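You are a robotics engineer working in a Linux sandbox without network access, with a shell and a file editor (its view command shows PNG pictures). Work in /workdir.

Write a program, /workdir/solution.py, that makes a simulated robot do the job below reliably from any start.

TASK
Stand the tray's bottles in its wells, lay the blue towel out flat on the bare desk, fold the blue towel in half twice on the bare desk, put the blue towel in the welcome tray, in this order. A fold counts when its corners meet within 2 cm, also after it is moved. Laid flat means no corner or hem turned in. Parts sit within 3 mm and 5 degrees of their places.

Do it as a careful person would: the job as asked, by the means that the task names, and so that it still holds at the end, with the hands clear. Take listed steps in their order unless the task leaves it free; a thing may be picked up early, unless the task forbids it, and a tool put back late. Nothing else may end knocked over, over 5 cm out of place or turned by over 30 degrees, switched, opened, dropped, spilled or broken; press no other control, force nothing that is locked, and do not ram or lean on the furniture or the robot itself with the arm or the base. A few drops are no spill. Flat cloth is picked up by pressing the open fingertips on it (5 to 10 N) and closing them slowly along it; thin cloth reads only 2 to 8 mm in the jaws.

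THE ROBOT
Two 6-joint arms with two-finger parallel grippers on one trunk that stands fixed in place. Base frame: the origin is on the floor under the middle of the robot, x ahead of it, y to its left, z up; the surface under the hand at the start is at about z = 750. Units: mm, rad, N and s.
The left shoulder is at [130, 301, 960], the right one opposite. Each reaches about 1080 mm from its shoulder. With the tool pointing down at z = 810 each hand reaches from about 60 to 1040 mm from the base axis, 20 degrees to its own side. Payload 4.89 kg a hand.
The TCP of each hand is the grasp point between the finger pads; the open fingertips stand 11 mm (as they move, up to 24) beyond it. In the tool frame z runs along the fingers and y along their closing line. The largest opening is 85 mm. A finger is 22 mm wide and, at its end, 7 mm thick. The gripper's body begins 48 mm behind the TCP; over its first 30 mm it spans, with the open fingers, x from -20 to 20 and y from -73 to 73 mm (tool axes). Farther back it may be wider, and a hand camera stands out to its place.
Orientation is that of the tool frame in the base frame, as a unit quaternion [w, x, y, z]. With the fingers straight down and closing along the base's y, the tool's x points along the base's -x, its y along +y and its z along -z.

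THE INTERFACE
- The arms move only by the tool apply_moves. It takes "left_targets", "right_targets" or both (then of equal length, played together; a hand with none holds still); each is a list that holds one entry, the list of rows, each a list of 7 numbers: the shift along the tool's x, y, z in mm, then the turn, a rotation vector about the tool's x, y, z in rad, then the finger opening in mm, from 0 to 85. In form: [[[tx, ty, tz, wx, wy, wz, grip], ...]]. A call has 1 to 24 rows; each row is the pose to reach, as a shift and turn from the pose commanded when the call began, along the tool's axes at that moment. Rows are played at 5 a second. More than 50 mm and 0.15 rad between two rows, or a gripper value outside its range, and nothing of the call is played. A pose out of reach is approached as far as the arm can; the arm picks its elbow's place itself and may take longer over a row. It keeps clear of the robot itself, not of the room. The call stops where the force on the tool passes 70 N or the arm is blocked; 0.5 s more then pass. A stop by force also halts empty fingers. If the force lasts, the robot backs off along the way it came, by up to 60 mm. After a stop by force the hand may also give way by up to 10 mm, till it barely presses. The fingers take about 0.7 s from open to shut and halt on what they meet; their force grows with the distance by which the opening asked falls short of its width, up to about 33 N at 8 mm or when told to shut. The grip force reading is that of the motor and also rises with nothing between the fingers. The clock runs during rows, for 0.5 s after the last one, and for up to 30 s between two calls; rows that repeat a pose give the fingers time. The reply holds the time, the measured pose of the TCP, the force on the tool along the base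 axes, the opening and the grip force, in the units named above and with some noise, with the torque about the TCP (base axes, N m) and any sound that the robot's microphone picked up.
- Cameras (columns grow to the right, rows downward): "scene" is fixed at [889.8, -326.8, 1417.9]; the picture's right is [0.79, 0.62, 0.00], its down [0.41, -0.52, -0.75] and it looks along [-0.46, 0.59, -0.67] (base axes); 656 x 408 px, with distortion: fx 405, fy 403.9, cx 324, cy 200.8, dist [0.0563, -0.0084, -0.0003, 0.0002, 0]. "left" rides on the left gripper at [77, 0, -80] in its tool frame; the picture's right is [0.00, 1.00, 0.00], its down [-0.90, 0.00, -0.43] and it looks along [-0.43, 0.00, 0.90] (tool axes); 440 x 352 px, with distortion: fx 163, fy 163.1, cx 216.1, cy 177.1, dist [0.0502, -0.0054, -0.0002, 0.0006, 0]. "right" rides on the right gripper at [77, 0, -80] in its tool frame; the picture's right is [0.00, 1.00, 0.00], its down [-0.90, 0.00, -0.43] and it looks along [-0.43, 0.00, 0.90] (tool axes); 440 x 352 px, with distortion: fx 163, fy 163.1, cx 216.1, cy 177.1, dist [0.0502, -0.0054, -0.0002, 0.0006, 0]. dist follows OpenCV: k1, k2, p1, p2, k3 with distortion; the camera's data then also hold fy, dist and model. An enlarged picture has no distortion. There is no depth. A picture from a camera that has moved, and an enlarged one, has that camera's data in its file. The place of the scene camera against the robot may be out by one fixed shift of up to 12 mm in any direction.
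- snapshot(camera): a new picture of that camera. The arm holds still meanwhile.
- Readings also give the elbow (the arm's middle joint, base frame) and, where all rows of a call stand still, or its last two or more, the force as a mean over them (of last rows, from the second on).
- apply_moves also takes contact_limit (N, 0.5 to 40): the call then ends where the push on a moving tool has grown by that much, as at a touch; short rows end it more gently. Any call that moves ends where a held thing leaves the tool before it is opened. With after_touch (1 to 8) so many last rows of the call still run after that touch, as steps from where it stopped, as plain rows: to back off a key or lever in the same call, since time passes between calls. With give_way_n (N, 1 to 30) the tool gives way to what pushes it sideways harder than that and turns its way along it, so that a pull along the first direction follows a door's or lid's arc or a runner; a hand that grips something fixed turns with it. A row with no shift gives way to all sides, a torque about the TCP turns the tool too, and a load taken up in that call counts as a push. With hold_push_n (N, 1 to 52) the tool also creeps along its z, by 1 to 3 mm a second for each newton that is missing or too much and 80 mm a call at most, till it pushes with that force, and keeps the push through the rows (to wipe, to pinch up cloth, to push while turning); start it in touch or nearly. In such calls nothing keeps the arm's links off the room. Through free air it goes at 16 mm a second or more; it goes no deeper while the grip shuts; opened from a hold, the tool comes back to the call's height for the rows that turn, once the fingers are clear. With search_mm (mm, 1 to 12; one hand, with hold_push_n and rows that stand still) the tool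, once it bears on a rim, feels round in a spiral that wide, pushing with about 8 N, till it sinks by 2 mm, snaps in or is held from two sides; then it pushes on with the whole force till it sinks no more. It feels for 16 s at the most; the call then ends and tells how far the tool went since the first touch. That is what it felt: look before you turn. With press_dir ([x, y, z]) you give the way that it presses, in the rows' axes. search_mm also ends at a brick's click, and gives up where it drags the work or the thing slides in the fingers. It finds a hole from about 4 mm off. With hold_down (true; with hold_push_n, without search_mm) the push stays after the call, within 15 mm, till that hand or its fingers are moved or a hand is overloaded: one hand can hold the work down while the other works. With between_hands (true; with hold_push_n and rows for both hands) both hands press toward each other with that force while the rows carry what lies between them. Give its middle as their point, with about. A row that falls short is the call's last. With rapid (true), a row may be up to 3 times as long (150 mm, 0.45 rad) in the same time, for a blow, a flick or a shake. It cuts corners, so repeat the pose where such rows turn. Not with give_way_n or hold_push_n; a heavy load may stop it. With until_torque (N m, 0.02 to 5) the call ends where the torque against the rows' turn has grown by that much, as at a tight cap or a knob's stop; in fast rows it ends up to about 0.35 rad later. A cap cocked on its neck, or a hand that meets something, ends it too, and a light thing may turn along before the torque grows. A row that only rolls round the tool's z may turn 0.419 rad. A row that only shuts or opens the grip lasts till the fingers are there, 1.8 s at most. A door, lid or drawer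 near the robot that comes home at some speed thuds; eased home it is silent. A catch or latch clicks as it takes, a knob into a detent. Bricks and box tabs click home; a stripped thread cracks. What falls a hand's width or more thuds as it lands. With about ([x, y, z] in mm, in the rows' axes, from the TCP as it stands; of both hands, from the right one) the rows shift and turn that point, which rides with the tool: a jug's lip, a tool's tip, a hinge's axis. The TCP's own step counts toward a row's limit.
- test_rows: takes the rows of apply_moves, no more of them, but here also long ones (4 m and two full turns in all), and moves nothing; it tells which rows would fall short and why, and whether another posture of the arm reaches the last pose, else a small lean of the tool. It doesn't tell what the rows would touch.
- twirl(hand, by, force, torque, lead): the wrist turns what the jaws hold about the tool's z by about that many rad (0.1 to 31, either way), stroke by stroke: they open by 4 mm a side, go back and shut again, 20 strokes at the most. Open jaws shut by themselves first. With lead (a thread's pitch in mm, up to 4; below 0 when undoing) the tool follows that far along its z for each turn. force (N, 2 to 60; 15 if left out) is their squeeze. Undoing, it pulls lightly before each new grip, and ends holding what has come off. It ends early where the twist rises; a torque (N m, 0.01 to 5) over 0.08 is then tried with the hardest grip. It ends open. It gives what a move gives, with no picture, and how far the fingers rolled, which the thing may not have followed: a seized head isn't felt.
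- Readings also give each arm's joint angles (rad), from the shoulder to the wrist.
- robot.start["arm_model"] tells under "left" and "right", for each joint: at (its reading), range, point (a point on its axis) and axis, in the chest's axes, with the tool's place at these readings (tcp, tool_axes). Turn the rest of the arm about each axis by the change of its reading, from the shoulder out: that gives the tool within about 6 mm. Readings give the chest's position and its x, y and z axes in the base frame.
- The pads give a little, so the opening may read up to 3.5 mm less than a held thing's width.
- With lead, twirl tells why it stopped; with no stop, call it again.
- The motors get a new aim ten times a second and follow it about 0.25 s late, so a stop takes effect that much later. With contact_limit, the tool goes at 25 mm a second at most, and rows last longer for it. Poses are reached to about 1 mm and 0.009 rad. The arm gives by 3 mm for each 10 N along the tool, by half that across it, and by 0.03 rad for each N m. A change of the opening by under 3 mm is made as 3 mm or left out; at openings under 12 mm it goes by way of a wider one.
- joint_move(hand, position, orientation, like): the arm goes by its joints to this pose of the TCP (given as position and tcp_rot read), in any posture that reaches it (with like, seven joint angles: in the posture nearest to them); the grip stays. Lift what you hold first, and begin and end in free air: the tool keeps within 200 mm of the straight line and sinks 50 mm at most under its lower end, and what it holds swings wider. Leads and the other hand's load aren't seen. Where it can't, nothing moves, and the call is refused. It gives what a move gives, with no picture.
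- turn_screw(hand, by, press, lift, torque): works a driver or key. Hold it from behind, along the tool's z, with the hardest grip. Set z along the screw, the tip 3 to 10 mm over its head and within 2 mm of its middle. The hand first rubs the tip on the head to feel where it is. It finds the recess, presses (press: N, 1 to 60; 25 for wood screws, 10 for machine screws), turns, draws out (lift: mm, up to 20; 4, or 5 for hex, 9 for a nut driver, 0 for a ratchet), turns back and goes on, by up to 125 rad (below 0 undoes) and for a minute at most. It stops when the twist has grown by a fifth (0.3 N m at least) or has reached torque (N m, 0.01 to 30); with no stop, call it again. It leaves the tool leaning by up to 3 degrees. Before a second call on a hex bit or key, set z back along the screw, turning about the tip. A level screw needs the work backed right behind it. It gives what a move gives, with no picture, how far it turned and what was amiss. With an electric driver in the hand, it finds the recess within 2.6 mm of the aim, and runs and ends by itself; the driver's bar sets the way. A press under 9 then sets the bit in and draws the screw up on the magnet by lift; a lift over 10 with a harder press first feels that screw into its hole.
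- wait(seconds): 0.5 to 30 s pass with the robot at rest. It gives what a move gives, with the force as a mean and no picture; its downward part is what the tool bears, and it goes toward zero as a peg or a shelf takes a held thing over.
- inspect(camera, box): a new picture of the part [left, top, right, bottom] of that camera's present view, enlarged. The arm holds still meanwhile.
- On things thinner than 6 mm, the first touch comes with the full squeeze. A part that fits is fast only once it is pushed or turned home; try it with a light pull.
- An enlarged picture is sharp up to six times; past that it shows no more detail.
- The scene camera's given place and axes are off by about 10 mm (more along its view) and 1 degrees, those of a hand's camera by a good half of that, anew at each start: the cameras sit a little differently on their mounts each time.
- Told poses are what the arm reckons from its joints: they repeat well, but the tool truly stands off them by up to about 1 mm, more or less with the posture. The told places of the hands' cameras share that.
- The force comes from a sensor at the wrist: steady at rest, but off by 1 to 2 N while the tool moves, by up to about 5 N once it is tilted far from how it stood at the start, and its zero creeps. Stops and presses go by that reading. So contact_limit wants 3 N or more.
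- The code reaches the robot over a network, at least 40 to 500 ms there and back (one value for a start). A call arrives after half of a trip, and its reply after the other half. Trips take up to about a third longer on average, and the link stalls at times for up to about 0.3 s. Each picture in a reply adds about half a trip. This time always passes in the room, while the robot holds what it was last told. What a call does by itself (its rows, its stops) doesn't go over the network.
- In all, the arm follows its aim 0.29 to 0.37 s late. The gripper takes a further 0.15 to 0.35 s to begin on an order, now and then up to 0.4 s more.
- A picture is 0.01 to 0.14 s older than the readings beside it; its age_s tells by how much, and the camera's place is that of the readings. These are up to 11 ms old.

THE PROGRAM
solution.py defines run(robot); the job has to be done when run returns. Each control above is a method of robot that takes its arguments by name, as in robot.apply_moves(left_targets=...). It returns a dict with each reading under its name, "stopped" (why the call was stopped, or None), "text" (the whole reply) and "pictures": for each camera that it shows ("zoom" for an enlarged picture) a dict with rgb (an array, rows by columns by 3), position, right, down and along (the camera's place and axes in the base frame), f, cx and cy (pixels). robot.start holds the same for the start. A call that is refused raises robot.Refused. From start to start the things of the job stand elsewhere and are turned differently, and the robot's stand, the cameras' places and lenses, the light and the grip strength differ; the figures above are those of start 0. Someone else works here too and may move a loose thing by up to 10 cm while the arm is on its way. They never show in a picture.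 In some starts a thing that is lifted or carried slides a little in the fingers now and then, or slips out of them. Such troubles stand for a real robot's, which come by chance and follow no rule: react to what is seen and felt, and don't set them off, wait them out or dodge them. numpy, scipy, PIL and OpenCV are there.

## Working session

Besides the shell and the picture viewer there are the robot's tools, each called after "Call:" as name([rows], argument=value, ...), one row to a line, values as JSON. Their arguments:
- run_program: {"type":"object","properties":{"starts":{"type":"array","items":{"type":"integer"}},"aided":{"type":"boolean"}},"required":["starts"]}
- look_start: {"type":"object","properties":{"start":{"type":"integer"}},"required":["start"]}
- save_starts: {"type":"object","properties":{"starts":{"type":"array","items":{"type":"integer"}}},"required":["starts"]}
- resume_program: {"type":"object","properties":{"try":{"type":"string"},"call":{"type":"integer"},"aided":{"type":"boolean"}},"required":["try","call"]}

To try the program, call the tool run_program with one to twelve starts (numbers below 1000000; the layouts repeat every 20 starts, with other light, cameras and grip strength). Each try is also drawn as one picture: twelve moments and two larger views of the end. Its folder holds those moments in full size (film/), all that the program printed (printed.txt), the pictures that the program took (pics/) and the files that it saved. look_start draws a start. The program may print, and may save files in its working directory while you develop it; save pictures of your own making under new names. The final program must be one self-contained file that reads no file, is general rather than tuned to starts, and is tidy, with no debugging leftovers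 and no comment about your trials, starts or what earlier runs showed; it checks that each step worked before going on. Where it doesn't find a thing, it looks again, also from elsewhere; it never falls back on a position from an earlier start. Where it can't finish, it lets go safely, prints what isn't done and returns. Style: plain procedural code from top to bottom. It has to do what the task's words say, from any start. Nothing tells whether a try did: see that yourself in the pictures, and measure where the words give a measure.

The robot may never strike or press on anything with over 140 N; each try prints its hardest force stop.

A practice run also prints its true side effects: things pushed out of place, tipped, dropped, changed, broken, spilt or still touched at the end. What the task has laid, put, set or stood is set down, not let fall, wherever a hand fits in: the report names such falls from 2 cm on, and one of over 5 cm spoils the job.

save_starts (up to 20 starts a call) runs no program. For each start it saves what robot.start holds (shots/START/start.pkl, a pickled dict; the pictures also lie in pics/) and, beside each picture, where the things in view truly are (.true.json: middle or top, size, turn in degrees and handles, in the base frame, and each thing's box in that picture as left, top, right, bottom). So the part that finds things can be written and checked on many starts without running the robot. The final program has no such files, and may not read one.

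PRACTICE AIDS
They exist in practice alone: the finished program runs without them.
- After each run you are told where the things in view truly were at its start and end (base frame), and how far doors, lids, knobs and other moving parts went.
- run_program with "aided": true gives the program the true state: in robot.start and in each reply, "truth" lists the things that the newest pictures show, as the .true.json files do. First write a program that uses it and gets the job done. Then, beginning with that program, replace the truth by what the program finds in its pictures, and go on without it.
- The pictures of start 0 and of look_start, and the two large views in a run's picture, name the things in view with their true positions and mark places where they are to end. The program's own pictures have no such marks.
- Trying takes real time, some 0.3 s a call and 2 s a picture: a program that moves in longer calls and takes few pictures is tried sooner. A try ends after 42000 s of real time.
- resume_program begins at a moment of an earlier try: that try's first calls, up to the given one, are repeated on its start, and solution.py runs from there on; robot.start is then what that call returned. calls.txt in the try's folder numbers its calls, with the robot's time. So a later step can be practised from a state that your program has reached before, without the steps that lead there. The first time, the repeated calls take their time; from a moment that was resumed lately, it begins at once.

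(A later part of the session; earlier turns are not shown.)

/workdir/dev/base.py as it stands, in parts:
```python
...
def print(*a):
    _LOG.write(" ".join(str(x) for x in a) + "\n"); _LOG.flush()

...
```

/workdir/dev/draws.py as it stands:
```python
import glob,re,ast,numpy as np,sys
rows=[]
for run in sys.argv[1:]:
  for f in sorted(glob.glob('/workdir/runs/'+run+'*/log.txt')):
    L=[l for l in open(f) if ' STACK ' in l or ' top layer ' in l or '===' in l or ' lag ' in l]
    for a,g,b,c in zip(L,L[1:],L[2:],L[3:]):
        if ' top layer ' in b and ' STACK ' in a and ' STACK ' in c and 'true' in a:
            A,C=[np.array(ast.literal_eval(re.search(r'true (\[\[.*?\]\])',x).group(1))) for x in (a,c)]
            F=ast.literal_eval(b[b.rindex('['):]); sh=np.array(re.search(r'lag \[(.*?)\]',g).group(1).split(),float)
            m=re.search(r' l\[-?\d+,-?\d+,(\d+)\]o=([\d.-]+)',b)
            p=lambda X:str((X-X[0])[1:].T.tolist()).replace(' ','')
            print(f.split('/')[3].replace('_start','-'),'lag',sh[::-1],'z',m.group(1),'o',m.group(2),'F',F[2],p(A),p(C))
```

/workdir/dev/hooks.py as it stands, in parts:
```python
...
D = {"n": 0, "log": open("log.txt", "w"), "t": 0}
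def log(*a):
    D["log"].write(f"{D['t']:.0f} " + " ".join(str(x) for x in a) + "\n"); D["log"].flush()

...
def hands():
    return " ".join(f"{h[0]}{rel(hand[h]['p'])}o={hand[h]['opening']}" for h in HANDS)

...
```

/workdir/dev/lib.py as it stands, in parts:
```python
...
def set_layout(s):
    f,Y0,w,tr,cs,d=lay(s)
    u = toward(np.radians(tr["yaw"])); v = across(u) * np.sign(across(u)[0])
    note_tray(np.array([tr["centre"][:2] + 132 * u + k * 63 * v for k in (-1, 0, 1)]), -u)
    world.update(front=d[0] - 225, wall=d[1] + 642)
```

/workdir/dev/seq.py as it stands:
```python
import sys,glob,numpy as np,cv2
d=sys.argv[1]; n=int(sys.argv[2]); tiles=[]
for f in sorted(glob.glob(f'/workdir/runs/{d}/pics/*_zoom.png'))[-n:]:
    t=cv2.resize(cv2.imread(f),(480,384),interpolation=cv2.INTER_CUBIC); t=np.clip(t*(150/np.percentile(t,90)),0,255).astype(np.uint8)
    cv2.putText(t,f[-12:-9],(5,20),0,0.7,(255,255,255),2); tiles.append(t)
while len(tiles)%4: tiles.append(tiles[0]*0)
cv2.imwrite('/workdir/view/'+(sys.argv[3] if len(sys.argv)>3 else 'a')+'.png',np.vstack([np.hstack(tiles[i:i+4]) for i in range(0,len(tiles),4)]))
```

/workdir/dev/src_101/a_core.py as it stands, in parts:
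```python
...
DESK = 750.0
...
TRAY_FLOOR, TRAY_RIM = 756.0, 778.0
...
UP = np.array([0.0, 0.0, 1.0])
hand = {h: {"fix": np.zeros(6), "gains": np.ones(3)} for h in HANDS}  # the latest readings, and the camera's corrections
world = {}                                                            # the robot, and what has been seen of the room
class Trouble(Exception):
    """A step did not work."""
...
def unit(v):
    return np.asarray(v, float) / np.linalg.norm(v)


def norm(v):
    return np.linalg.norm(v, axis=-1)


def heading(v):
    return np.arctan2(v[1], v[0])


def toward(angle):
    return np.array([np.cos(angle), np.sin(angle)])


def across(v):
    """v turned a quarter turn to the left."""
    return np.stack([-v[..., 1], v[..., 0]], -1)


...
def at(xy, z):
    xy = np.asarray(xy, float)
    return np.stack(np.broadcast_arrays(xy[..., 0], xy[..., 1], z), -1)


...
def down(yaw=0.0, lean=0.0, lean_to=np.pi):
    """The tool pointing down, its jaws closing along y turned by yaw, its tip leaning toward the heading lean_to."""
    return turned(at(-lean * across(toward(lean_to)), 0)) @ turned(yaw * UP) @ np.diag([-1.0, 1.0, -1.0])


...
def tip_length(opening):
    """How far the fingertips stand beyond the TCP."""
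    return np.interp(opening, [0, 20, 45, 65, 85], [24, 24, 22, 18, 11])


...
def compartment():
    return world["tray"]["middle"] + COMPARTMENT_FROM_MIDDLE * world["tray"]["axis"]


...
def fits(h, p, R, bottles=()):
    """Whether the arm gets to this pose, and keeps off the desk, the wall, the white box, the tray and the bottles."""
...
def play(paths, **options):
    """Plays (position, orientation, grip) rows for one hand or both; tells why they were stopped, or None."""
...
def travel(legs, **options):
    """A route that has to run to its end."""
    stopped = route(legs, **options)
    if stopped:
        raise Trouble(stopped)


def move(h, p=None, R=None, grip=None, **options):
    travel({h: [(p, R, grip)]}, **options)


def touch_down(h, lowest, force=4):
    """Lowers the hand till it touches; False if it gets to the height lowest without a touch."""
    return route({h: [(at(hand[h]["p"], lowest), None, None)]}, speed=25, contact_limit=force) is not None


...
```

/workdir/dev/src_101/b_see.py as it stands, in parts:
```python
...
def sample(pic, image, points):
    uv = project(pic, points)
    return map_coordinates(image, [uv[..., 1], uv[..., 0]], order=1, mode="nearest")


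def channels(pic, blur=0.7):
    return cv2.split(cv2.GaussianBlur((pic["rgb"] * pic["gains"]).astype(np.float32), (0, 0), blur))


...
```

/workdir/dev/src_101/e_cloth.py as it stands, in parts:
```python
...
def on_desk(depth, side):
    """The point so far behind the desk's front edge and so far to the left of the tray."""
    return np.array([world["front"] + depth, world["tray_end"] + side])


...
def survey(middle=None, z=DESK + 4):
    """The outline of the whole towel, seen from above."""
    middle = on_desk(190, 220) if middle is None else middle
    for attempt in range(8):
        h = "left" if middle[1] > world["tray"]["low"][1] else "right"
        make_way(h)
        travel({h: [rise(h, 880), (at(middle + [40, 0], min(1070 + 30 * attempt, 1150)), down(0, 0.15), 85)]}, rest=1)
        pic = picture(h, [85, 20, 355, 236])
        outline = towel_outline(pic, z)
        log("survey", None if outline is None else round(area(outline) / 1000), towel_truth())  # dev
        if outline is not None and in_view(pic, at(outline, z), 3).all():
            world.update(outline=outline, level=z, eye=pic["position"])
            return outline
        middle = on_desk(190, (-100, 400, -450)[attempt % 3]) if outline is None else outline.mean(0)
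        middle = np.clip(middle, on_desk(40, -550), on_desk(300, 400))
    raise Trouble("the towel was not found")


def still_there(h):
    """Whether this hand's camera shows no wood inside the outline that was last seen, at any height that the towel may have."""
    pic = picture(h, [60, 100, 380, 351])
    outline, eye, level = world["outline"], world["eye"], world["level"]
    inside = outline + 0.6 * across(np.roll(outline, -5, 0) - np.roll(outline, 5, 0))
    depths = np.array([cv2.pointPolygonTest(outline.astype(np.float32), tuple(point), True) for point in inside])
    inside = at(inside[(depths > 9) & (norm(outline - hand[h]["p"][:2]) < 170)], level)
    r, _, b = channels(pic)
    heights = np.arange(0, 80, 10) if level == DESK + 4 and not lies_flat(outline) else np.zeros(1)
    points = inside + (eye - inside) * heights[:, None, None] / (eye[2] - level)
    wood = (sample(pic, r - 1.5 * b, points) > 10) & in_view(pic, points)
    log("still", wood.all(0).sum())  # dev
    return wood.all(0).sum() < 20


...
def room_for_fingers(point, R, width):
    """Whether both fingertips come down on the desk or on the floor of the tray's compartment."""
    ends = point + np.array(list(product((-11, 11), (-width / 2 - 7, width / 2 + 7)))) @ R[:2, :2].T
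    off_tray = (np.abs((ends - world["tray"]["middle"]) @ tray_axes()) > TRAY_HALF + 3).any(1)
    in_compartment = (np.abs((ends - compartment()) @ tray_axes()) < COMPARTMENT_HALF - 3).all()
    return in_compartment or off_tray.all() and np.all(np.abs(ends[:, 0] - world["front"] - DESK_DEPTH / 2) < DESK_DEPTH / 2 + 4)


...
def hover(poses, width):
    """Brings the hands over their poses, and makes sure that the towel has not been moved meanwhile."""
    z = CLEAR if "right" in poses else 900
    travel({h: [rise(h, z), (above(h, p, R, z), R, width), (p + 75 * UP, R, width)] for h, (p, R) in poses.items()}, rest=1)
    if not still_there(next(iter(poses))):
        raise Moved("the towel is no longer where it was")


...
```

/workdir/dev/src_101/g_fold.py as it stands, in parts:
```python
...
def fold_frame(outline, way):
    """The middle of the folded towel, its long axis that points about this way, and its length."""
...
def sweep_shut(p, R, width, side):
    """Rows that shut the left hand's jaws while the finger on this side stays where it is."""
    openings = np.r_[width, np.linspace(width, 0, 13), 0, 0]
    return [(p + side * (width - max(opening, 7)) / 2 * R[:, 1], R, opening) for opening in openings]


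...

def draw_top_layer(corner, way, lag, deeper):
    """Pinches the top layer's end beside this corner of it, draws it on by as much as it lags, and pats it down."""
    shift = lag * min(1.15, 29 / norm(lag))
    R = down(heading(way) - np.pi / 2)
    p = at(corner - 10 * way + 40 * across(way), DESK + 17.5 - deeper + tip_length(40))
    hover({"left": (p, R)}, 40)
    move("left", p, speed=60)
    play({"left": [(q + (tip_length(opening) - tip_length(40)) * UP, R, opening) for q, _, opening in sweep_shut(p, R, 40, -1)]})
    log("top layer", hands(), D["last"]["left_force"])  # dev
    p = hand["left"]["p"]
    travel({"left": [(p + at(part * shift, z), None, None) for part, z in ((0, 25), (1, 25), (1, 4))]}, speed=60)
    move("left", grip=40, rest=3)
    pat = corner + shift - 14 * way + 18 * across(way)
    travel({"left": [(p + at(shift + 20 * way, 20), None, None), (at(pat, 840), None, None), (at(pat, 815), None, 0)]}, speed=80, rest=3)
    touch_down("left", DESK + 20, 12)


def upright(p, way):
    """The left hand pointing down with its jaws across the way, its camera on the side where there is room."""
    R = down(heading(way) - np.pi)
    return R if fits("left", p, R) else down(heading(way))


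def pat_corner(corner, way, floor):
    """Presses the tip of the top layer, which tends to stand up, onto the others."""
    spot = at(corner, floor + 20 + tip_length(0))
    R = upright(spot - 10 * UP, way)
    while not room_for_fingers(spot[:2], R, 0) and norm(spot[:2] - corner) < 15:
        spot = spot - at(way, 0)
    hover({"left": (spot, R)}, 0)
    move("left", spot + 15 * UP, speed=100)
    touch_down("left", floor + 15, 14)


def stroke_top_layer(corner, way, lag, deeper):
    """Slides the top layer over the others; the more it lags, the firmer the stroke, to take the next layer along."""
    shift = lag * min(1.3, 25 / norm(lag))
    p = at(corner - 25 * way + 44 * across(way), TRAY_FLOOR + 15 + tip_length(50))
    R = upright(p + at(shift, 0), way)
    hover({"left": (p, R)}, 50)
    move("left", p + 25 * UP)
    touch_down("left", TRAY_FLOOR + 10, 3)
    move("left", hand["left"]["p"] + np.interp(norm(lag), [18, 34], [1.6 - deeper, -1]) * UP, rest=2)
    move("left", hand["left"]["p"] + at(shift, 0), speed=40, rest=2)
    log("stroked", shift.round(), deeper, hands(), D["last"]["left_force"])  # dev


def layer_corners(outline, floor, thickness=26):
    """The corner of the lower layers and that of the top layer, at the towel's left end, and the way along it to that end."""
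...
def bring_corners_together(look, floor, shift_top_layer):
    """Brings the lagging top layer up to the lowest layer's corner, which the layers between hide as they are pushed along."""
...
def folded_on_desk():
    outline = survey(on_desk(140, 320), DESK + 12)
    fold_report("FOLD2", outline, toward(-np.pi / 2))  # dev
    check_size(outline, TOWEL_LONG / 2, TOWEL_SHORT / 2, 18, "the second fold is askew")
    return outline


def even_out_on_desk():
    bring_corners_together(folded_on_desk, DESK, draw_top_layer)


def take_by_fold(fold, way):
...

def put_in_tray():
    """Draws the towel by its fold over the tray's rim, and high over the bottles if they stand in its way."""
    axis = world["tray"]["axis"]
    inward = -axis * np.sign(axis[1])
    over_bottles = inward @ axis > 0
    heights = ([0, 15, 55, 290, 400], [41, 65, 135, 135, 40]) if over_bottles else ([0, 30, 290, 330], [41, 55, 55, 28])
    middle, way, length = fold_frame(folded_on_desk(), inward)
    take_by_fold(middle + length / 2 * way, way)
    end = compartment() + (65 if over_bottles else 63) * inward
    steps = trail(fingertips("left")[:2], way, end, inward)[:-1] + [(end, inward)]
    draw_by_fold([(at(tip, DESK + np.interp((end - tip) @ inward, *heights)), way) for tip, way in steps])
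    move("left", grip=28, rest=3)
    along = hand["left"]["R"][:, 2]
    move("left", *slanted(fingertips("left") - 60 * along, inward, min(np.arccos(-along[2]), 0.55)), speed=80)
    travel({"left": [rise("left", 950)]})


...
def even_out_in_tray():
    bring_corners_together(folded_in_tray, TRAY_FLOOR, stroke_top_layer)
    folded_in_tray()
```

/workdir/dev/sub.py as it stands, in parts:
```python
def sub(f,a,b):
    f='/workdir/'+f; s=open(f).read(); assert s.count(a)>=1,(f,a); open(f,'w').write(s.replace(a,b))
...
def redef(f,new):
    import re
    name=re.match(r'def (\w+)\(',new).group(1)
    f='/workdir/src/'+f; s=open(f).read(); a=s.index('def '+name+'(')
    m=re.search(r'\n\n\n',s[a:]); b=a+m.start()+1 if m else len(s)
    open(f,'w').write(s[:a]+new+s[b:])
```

```bash
cd /workdir && cat > dev/firstlag.py <<'E'
import glob,re,ast,numpy as np,sys
R=[]
for run in sys.argv[1:]:
  for f in sorted(glob.glob('/workdir/runs/'+run+'*/log.txt')):
    L=[l for l in open(f) if ' STACK ' in l and 'true' in l or '=== put_in' in l or ' in tray ' in l]
    for b,t,c in zip(L,L[1:],L[2:]):
        if 'put_in' in b and ' STACK ' in c and 'in tray' in t:
            C=np.array(ast.literal_eval(re.search(r'true (\[\[.*?\]\])',c).group(1)))
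            m=np.array(ast.literal_eval(re.search(r'STACK (\[.*?\])',c).group(1)))
            s=int(re.search(r'start(\d+)',f).group(1))
            T=np.array(ast.literal_eval(t[t.index('[['):]))
            R.append(('L' if s%20 in (17,18) else ' ',4-m[0],4-m[1],f.split('/')[3],C[:,0].tolist(),C[:,1].tolist(),'ends',T[:,0].min(),T[:,0].max()))
for r in sorted(R): print(*r)
E
python3 dev/firstlag.py 094 098 099 100
```

```text
  6 0 098_start409 [1, 3, 9, -4] [2, -2, 2, 3] ends -96.0 112.0
  12 10 098_start410 [2, 2, 5, -10] [5, -1, 1, -6] ends -92.0 110.0
  13 7 098_start400 [5, 5, 6, -10] [3, -2, -1, -3] ends -93.0 111.0
  14 11 094_start219 [4, 3, 6, -12] [5, -2, 1, -7] ends -90.0 114.0
  15 5 100_start448 [3, 2, 1, -13] [2, -2, 1, 0] ends -93.0 107.0
  16 6 098_start414 [2, 2, -1, -14] [3, -2, 0, -3] ends -93.0 105.0
  17 5 098_start408 [7, 2, 2, -14] [7, -2, 3, -2] ends -88.0 111.0
  18 3 099_start439 [1, 2, -1, -17] [4, 0, 11, 3] ends -93.0 110.0
  18 6 099_start430 [5, 4, -4, -16] [5, 0, 5, -2] ends -93.0 109.0
  18 10 100_start443 [3, 3, -3, -17] [5, -2, 1, -6] ends -89.0 110.0
  18 14 099_start433 [1, -2, 0, -15] [1, -7, -5, -10] ends -90.0 109.0
  19 6 099_start429 [1, -1, -2, -17] [-2, -6, -6, -3] ends -95.0 112.0
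  19 12 098_start407 [1, 3, -7, -17] [-1, 6, -4, -8] ends -97.0 114.0
  20 8 098_start406 [5, 3, -4, -18] [6, 0, -4, -4] ends -96.0 113.0
  20 13 098_start403 [6, 4, -5, -18] [3, -1, -2, -10] ends -92.0 110.0
  21 9 100_start451 [4, 4, -7, -19] [3, -2, -2, -6] ends -88.0 114.0
  21 11 100_start452 [2, 1, -6, -20] [6, -1, 0, -6] ends -91.0 112.0
  22 6 099_start422 [2, 1, -14, -20] [5, -1, 1, -2] ends -89.0 110.0
  22 6 100_start455 [4, 4, -10, -20] [4, -1, 2, -1] ends -89.0 115.0
  22 13 099_start425 [1, -1, -2, -19] [0, -3, -4, -8] ends -96.0 105.0
  23 8 098_start411 [2, 3, -6, -20] [3, -1, -1, -4] ends -91.0 111.0
  23 8 100_start444 [2, 3, -8, -21] [3, -1, 0, -4] ends -91.0 115.0
  25 13 100_start440 [3, 3, -11, -24] [5, -1, -2, -9] ends -87.0 115.0
  27 8 094_start214 [2, 3, -13, -25] [4, -2, -4, -5] ends -87.0 117.0
  27 9 098_start401 [5, 3, -10, -24] [7, -1, 2, -6] ends -100.0 114.0
  28 7 094_start212 [0, 3, -17, -27] [0, 12, 3, -2] ends -99.0 117.0
  28 9 099_start421 [4, 1, -13, -27] [7, -2, 0, -5] ends -88.0 115.0
  28 10 094_start209 [4, 2, -12, -27] [5, -1, -3, -5] ends -92.0 110.0
  29 3 094_start215 [5, 5, -12, -25] [2, 0, 7, 3] ends -88.0 120.0
  29 5 094_start202 [1, 2, -13, -29] [4, -1, 4, -1] ends -84.0 122.0
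  30 6 094_start201 [4, 4, -13, -27] [4, -1, -2, -1] ends -85.0 121.0
  31 7 100_start442 [5, 3, -14, -29] [5, 0, 7, -4] ends -89.0 121.0
  31 13 099_start427 [10, 4, -11, -29] [11, -2, 1, -9] ends -90.0 118.0
  32 7 094_start207 [4, 2, -17, -30] [9, -1, 2, -3] ends -87.0 122.0
  32 18 100_start456 [3, 3, -14, -32] [9, -2, -8, -14] ends -91.0 115.0
  35 6 094_start204 [6, 2, -17, -33] [7, 0, 2, -1] ends -90.0 120.0
L 20 8 099_start437 [2, 5, 1, -16] [0, -3, 2, -5] ends -115.0 94.0
L 21 13 098_start417 [1, 8, 7, -19] [11, 4, -1, -9] ends -103.0 102.0
L 23 9 100_start477 [-3, 3, 3, -21] [0, -2, -1, -5] ends -104.0 100.0
L 24 2 099_start438 [-2, 3, 0, -21] [10, 0, 2, 1] ends -110.0 94.0
L 24 8 100_start478 [0, 2, -4, -25] [11, 0, -3, -3] ends -106.0 94.0
L 25 -4 094_start218 [-3, 3, -8, -21] [6, -2, 8, 7] ends -117.0 91.0
L 25 3 098_start418 [-2, 2, -5, -24] [3, -1, 2, 2] ends -114.0 93.0
L 25 5 094_start217 [-4, 3, -8, -23] [0, -2, 6, 0] ends -112.0 92.0
L 27 6 099_start458 [-1, 2, -6, -25] [5, -1, 5, -2] ends -115.0 89.0
L 28 7 099_start457 [-3, 3, -7, -25] [-5, -3, 0, -5] ends -114.0 90.0
L 39 9 099_start437 [0, -15, 7, -36] [-3, -1, -5, -6] ends -123.0 92.0
```

```bash
cd /workdir && python3 - <<'E'
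import sys; sys.path.insert(0,'dev')
from sub import *
sub('src/e_cloth.py','world.update(outline=outline, level=z, eye=pic["position"])','world.update(outline=outline, level=z, view=pic)')
sub('src/e_cloth.py','world["outline"], world["eye"], world["level"]','world["outline"], world["view"]["position"], world["level"]')
redef('g_fold.py','''def draw_top_layer(corner, way, lag, floor, deeper):
    """Pinches the top layer's end beside this corner of it, draws it on by as much as it lags, and pats it down."""
    shift = lag * min(1.15, 29 / norm(lag))
    R = down(heading(way) - np.pi / 2)
    p = at(off_rim(corner - 10 * way + 40 * across(way), way, R, 40), floor + 17.5 - deeper + tip_length(40))
    hover({"left": (p, R)}, 40)
    move("left", p, speed=60)
    log("down", hands(), D["last"]["left_force"], ((p[:2] - corner) @ way).round())  # dev
    play({"left": [(q + (tip_length(opening) - tip_length(40)) * UP, R, opening) for q, _, opening in sweep_shut(p, R, 40, -1)]})
    log("top layer", hands(), D["last"]["left_force"])  # dev
    p = hand["left"]["p"]
    travel({"left": [(p + at(part * shift, z), None, None) for part, z in ((0, 25), (1, 25), (1, 4))]}, speed=60)
    move("left", grip=40, rest=3)
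    pat = corner + shift - 14 * way + 18 * across(way)
    travel({"left": [(p + at(shift + 20 * way, 20), None, None), (at(pat, floor + 90), None, None), (at(pat, floor + 65), None, 0)]},
           speed=80, rest=3)
    touch_down("left", floor + 20, 12)
''')
sub('src/g_fold.py','def draw_top_layer(','''def off_rim(point, way, R, width):
    """This point, taken back against the way till the fingers clear the tray's rim."""
    points = point - np.arange(16)[:, None] * way
    return next((point for point in points if room_for_fingers(point, R, width)), points[-1])


def draw_top_layer(''')
redef('g_fold.py','''def pat_corner(corner, way, floor):
    """Presses the tip of the top layer, which tends to stand up, onto the others."""
    R = upright(at(corner, floor + 10 + tip_length(0)), way)
    p = at(off_rim(corner, way, R, 0), floor + 20 + tip_length(0))
    hover({"left": (p, R)}, 0)
    move("left", p + 15 * UP, speed=100)
    touch_down("left", floor + 15, 14)
''')
redef('g_fold.py','''def stroke_top_layer(corner, way, lag):
    """Slides the upper layers of the towel in the tray over the lower ones."""
    shift = 24 * unit(lag)
    p = at(corner - 25 * way + 44 * across(way), TRAY_FLOOR + 15 + tip_length(50))
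    R = upright(p + at(shift, 0), way)
    hover({"left": (p, R)}, 50)
    move("left", p + 25 * UP)
    touch_down("left", TRAY_FLOOR + 10, 3)
    move("left", hand["left"]["p"] + np.interp(norm(lag), [24, 34], [0.6, -1]) * UP, rest=2)
    move("left", hand["left"]["p"] + at(shift, 0), speed=40, rest=2)
    log("stroked", shift.round(), 0, hands(), D["last"]["left_force"])  # dev
''')
sub('src/g_fold.py','def stroke_top_layer(','def stroke_upper_layers(')
redef('g_fold.py','''def bring_corners_together(look, floor, deep_lag=np.inf):
    """Brings the lagging top layer up to the lowest layer's corner; from a lag of deep_lag on, the next layer has to come along."""
    corners, last_gap, deeper = [], np.inf, 0.0
    for attempt in range(12):
        corner, top, way = layer_corners(look(), floor)
        corners.append(corner)
        lowest = corners[np.argmin(corners @ way)]
        if norm(corner - lowest) > 17:
            break
        lag = lowest + 4 * way + 4.5 * across(way) - top
        log("lag", lag.round(), (corner - lowest).round())  # dev
        if norm(lag) < np.interp(attempt, [2, 8], [9, 15]):
            return pat_corner(top, way, floor)
        if norm(lag) > last_gap - 3:
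            deeper = min(deeper + 0.8, 1.6)
        last_gap = norm(lag)
        if lag @ way > deep_lag:
            stroke_upper_layers(top, way, lag)
        else:
            draw_top_layer(top, way, lag, floor, deeper)
    raise Trouble("the towel's corners do not meet")
''')
redef('g_fold.py','''def even_out_on_desk():
    brush_down_curl()
    bring_corners_together(folded_on_desk, DESK)
''')
sub('src/g_fold.py','def even_out_on_desk(','''def brush_down_curl():
    """Brushes the upper half's near corner flat if it stands up, which shows as edges well inside the outline."""
    for _ in range(4):
        outline = folded_on_desk()
        way = fold_frame(outline, toward(np.pi / 2))[1]
        corner = outline[np.argmax(outline @ (way + across(way)))]
        patch = corner - np.arange(36, 90)[:, None, None] * way - np.arange(14, 70)[:, None] * across(way)
        shade = np.log(sample(world["view"], channels(world["view"])[2], at(patch, world["level"])) + 8)
        log("curl", np.percentile(gaussian_gradient_magnitude(shade, 1.5, mode="nearest"), 97).round(3))  # dev
        if np.percentile(gaussian_gradient_magnitude(shade, 1.5, mode="nearest"), 97) < 0.07:
            return
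        p = at(corner - 110 * way - 30 * across(way), DESK + 38 + tip_length(20))
        hover({"left": (p, upright(p + at(110 * way, 0), way))}, 20)
        travel({"left": [(p, None, None), (p + at(110 * way, 0), None, None)]}, speed=80)
    raise Trouble("the upper half of the fold stays curled up")


def even_out_on_desk(''')
sub('src/g_fold.py','''    bring_corners_together(folded_in_tray, TRAY_FLOOR, stroke_top_layer)''','''    bring_corners_together(folded_in_tray, TRAY_FLOOR, 33 if bottles_in_way() else 24)''')
sub('src/g_fold.py','''    axis = world["tray"]["axis"]
    inward = -axis * np.sign(axis[1])
    over_bottles = inward @ axis > 0
    heights = ([0, 15, 55, 290, 400], [41, 65, 135, 135, 40]) if over_bottles else''','''    inward = world["tray"]["axis"] * (1 if bottles_in_way() else -1)
    heights = ([0, 15, 55, 290, 400], [41, 65, 135, 135, 40]) if bottles_in_way() else''')
sub('src/g_fold.py','(65 if over_bottles else 63)','(65 if bottles_in_way() else 63)')
sub('src/g_fold.py','def put_in_tray(','''def bottles_in_way():
    """Whether the wells are at the tray's left end, between its compartment and the bare desk."""
    return world["tray"]["axis"][1] < 0


def put_in_tray(''')
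E
grep -n '"eye"\|over_bottles' src/*.py dev/*.py | head; cat > /tmp/t.py <<'E'
import sys; sys.path.insert(0,'/workdir/dev')
from lib import *
for s in range(20):
    set_layout(s)
    ax=world['tray']['axis']; way=ax*np.sign(ax[1]); o=[]
    for tw in (-0.12,0,0.12):
        w=toward(heading(way)+tw); R=down(heading(w)-np.pi/2)
        for a,z in ((60,17.5),(94,17.5),(94,110),(105,40)):
            p=at(compartment()+a*way-32*across(way),TRAY_FLOOR+z+22)
            o.append(int(fits('left',p,R)))
    # brush
    c=on_desk(70,430); w=toward(np.pi/2); p=at(c-110*w-30*across(w),DESK+62); R=upright(p+at(110*w,0),w)
    print(s,bottles_in_way(),o,fits('left',p,R),fits('left',p+at(110*w,0),R))
E
python3 /tmp/t.py
```

```text
dev/solution_097.py:741:    outline, eye, level = world["outline"], world["eye"], world["level"]
dev/solution_097.py:1362:    over_bottles = inward @ axis > 0
dev/solution_097.py:1363:    heights = ([0, 15, 55, 290, 400], [41, 65, 135, 135, 40]) if over_bottles else ([0, 30, 290, 330], [41, 55, 55, 28])
dev/solution_097.py:1366:    end = compartment() + (65 if over_bottles else 63) * inward
dev/solution_101.py:741:    outline, eye, level = world["outline"], world["eye"], world["level"]
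dev/solution_101.py:1365:    over_bottles = inward @ axis > 0
dev/solution_101.py:1366:    heights = ([0, 15, 55, 290, 400], [41, 65, 135, 135, 40]) if over_bottles else ([0, 30, 290, 330], [41, 55, 55, 28])
dev/solution_101.py:1369:    end = compartment() + (65 if over_bottles else 63) * inward
0 False [1, 1, 1, 1, 1, 1, 1, 1, 1, 1, 1, 1] True True
1 False [1, 1, 1, 1, 1, 1, 1, 1, 1, 1, 1, 1] True True
2 False [1, 1, 1, 1, 1, 1, 1, 1, 1, 1, 1, 1] True True
3 False [1, 1, 1, 1, 1, 1, 1, 1, 1, 1, 1, 1] True True
4 False [1, 1, 1, 1, 1, 1, 1, 1, 1, 1, 1, 1] True True
5 False [1, 1, 1, 1, 1, 1, 1, 1, 1, 1, 1, 1] True True
6 False [1, 1, 1, 1, 1, 1, 1, 1, 1, 1, 1, 1] True True
7 False [1, 1, 1, 1, 1, 1, 1, 1, 1, 1, 1, 1] True True
8 False [1, 1, 1, 1, 1, 1, 1, 1, 1, 1, 1, 1] True True
9 False [1, 1, 1, 1, 1, 1, 1, 1, 1, 1, 1, 1] True True
10 False [1, 1, 1, 1, 1, 1, 1, 1, 1, 1, 1, 1] True True
11 False [1, 1, 1, 1, 1, 1, 1, 1, 1, 1, 1, 1] True True
12 False [1, 1, 1, 1, 1, 1, 1, 1, 1, 1, 1, 1] True True
13 False [1, 1, 1, 1, 1, 1, 1, 1, 1, 1, 1, 1] True True
14 False [1, 1, 1, 1, 1, 1, 1, 1, 1, 1, 1, 1] True True
15 False [1, 1, 1, 1, 1, 1, 1, 1, 1, 1, 1, 1] True True
16 False [1, 1, 1, 1, 1, 1, 1, 1, 1, 1, 1, 1] True True
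17 True [1, 0, 1, 0, 1, 1, 1, 1, 1, 0, 1, 0] True True
18 True [1, 0, 1, 0, 1, 1, 1, 1, 1, 0, 1, 0] True True
19 False [1, 1, 1, 1, 1, 1, 1, 1, 1, 1, 1, 1] True True
```

```bash
cd /workdir && python3 - <<'E'
import sys; sys.path.insert(0,'dev')
from sub import *
sub('src/g_fold.py','at(shift + 20 * way, 20)','at(shift + 18 * way, 28)')
E
ls runs/094_start214/17*.pkl; dev/b.sh "impatience=4, patience=2000, step=5, pkl='094_start214/176_l.pkl'"
```

```text
runs/094_start214/176_l.pkl
runs/094_start214/178_l.pkl
built
```

Call:
resume_program(try="094_start214", call=176, aided=true)

```text
start 214: the program ran to its end; ended at 530 s after 74 calls; force stops 0; side effects: none; picture: runs/102_start214/film.png
truly, at the start (base frame, mm): welcome tray middle [607.0, 49.0, 764.0], turned -87.0 degrees; mouthwash bottle middle [582.0, 153.0, 798.0], turned -87.0 degrees; mouthwash bottle middle [630.0, 84.0, 798.0], turned -87.0 degrees; mouthwash bottle middle [594.0, 10.0, 798.0], turned -87.0 degrees; blue towel middle [632.0, 411.0, 770.0], its own corners [[643.0, 458.0, 753.0], [713.0, 347.0, 753.0], [641.0, 303.0, 756.0], [535.0, 494.0, 753.0]], 28% lying open; bare desk top [665.0, 244.0, 750.0], turned -90.0 degrees; welcome tray top [606.0, 82.0, 756.0], turned -87.0 degrees; white box middle [862.0, 0.0, 825.0], turned -93.0 degrees
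truly, at the end (base frame, mm): welcome tray middle [607.0, 49.0, 764.0], turned -87.0 degrees; mouthwash bottle middle [550.0, -85.0, 798.0], turned -79.0 degrees; mouthwash bottle middle [614.0, -82.0, 798.0], turned -84.0 degrees; mouthwash bottle middle [677.0, -79.0, 798.0], turned -95.0 degrees; blue towel middle [610.0, 97.0, 769.0], its own corners [[679.0, 185.0, 759.0], [682.0, 190.0, 777.0], [680.0, 194.0, 770.0], [684.0, 185.0, 765.0]], 26% lying open; bare desk top [665.0, 244.0, 750.0], turned -90.0 degrees; welcome tray top [605.0, 82.0, 756.0], turned -87.0 degrees; white box middle [862.0, 0.0, 825.0], turned -93.0 degrees
Done.
```

```bash
cd /workdir; grep -v "survey\|still\| CV " runs/102_start214/log.txt | cut -c1-190; python3 dev/seq.py 102_start214 24 a
```

```text
367 === even_out_on_desk 0
368 FOLD2 call 2 len 200 widths [147, 148, 153] sides [193, 149, 185, 141] area 0.249 along [-9, -7, 1, 15] across [-3, 2, 5, -4] XY 24 3D 32 z [3, 9, 16, 24]
368 size [206. 154.] 1.0
368 curl 0.165
380 FOLD2 call 7 len 200 widths [149, 148, 153] sides [193, 148, 186, 143] area 0.249 along [-9, -7, 1, 15] across [-3, 1, 5, -3] XY 24 3D 32 z [3, 9, 16, 24]
380 size [206. 153.] 1.0
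380 curl 0.013
381 FOLD2 call 9 len 199 widths [149, 149, 153] sides [193, 149, 185, 144] area 0.249 along [-9, -7, 1, 15] across [-4, 1, 5, -3] XY 24 3D 32 z [3, 9, 16, 24]
381 size [205. 153.] 1.0
386 STACK [-21, 3] true [[3, 3], [2, -2], [-6, -6], [-21, 2]] z [3, 9, 16, 24] XY 24 3D 32
386 lag [-3. 24.] [0. 0.]
394 down l[162,387,790]o=40.0 r[-40,-818,1058]o=85.3 [1.6, -0.2, 1.2] -10.0
398 top layer l[163,371,792]o=3.9 r[-40,-818,1058]o=85.3 [1.5, -0.2, 2.7]
410 FOLD2 call 21 len 195 widths [149, 150, 155] sides [191, 150, 185, 139] area 0.245 along [-4, -3, 5, 2] across [-5, 1, 5, -1] XY 13 3D 21 z [3, 9, 14, 23]
410 size [200. 155.] 0.98
415 STACK [-2, 2] true [[4, 5], [4, -1], [-4, -5], [-2, 1]] z [3, 9, 14, 23] XY 13 3D 21
415 lag [-3.  6.] [0. 0.]
422 === stand_bottles 27
430 tray [174,-301] loose  empty 0 wellerr [-0.8 -1.1] | z798 t0 w1 | z798 t0 w1 | z798 t0 w1
430 === put_in_tray 30
435 lag [4]
438 FOLD2 call 34 len 194 widths [149, 150, 155] sides [193, 148, 183, 142] area 0.245 along [-4, -3, 4, 3] across [-5, 1, 4, 0] XY 13 3D 22 z [3, 9, 14, 23]
438 size [200. 155.] 0.98
449 fold gripped l[147,231,788]o=9.9 r[-43,-816,1061]o=85.3 open 0.25 top 793 [[197,423,753],[204,411,773],[207,415,764],[203,422,759]] SPREAD 24
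449 leans [0.87, 0.87, 0.87, 0.87, 0.87, 0.87, 0.87, 0.8, 0.56, 0.32]
461 === stand_bottles 46
470 tray [174,-302] loose  empty 0 wellerr [-0.9 -0.6] | z798 t0 w1 | z798 t0 w1 | z798 t0 w1
470 === even_out_in_tray 49
479 TRAY call 52 len 208 widths [151, 150, 152] sides [201, 147, 199, 136] area 0.259 along [-7, -10, 3, 13] across [-4, 1, 2, 1] XY 23 3D 29 z [9, 15, 20, 28]
479 in tray [[-99.0, -62.0], [102.0, -81.0], [119.0, 65.0], [-80.0, 73.0]]
479 size [212. 152.] 1.03
484 STACK [-19, 0] true [[1, 3], [3, -2], [-10, -3], [-20, -2]] z [3, 9, 14, 22] XY 23 3D 29
484 lag [-4. 23.] [0. 0.]
491 down l[202,-61,796]o=40.0 r[-41,-818,1060]o=85.3 [0.2, 0.7, 2.0] -10.0
495 top layer l[202,-77,798]o=6.8 r[-41,-818,1060]o=85.3 [0.9, 2.3, 3.0]
507 TRAY call 64 len 199 widths [147, 148, 154] sides [190, 147, 192, 146] area 0.247 along [3, 3, -5, -2] across [-1, 4, -3, 0] XY 11 3D 21 z [9, 15, 20, 29]
507 in tray [[-80.0, -74.0], [109.0, -83.0], [118.0, 64.0], [-74.0, 71.0]]
507 size [199. 154.] 0.99
512 STACK [9, 3] true [[4, 3], [4, -2], [12, 5], [9, 2]] z [3, 9, 14, 23] XY 11 3D 21
512 lag [-1. -5.] [0. 0.]
528 TRAY call 73 len 199 widths [150, 148, 155] sides [190, 150, 193, 145] area 0.249 along [4, 3, -5, -2] across [-2, 3, -1, 1] XY 10 3D 19 z [9, 15, 20, 27]
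528 in tray [[-80.0, -74.0], [110.0, -86.0], [119.0, 64.0], [-74.0, 71.0]]
528 size [199. 155.] 1.0
```

View /workdir/view/a.png

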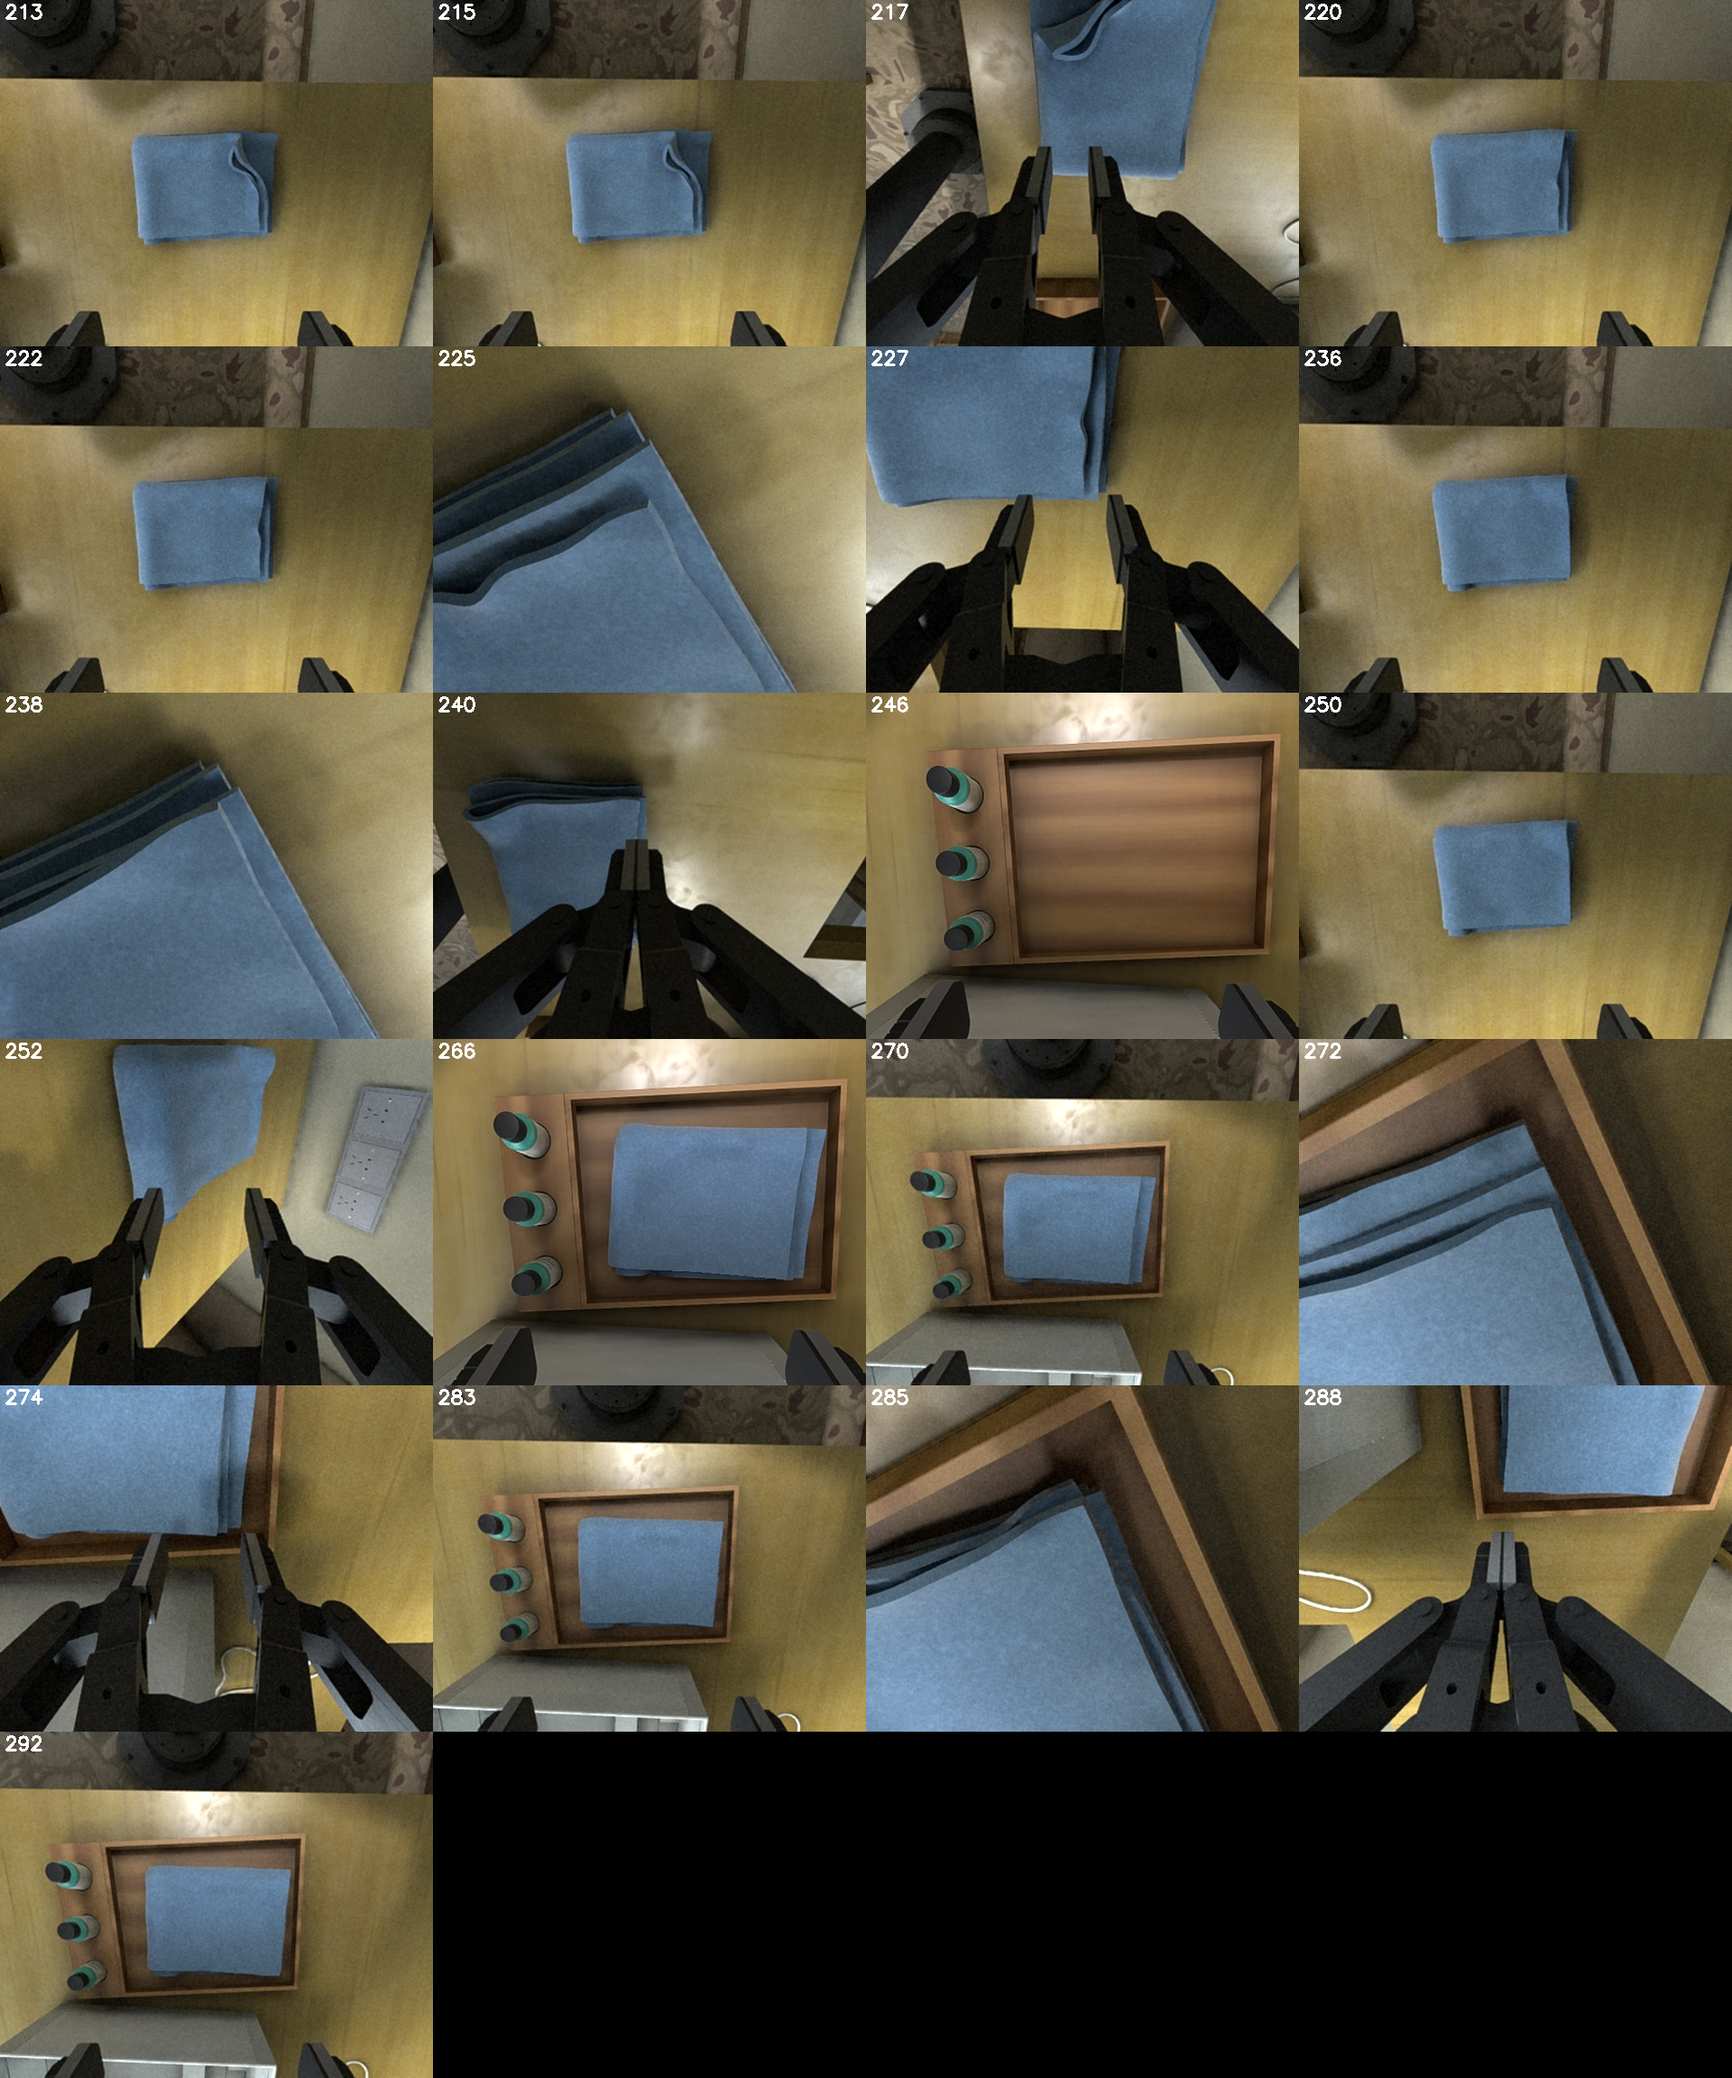

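```bash
cd /workdir && python3 - <<'E'
import sys; sys.path.insert(0,'dev')
from sub import *
sub('src/g_fold.py','''    shift = lag * min(1.15, 29 / norm(lag))
    R = down(heading(way) - np.pi / 2)
    p = at(off_rim(corner - 10 * way''','''    R = down(heading(way) - np.pi / 2)
    p = at(off_rim(corner - 13 * way''')
sub('src/g_fold.py','''    p = hand["left"]["p"]
    travel({"left": [(p + at(part * shift, z)''','''    p, two_layers = hand["left"]["p"], hand["left"]["opening"] > 5.9
    shift = lag * min(0.7 if two_layers else 1.15, 29 / norm(lag))
    travel({"left": [(p + at(part * shift, z)''')
E
sed -i "s/' top layer ' in l or '===' in l or ' lag ' in l/' top layer ' in l or '===' in l or ' lag ' in l and '.' in l/" dev/draws.py
dev/b.sh "impatience=1, patience=1300"
```

```text
built
```

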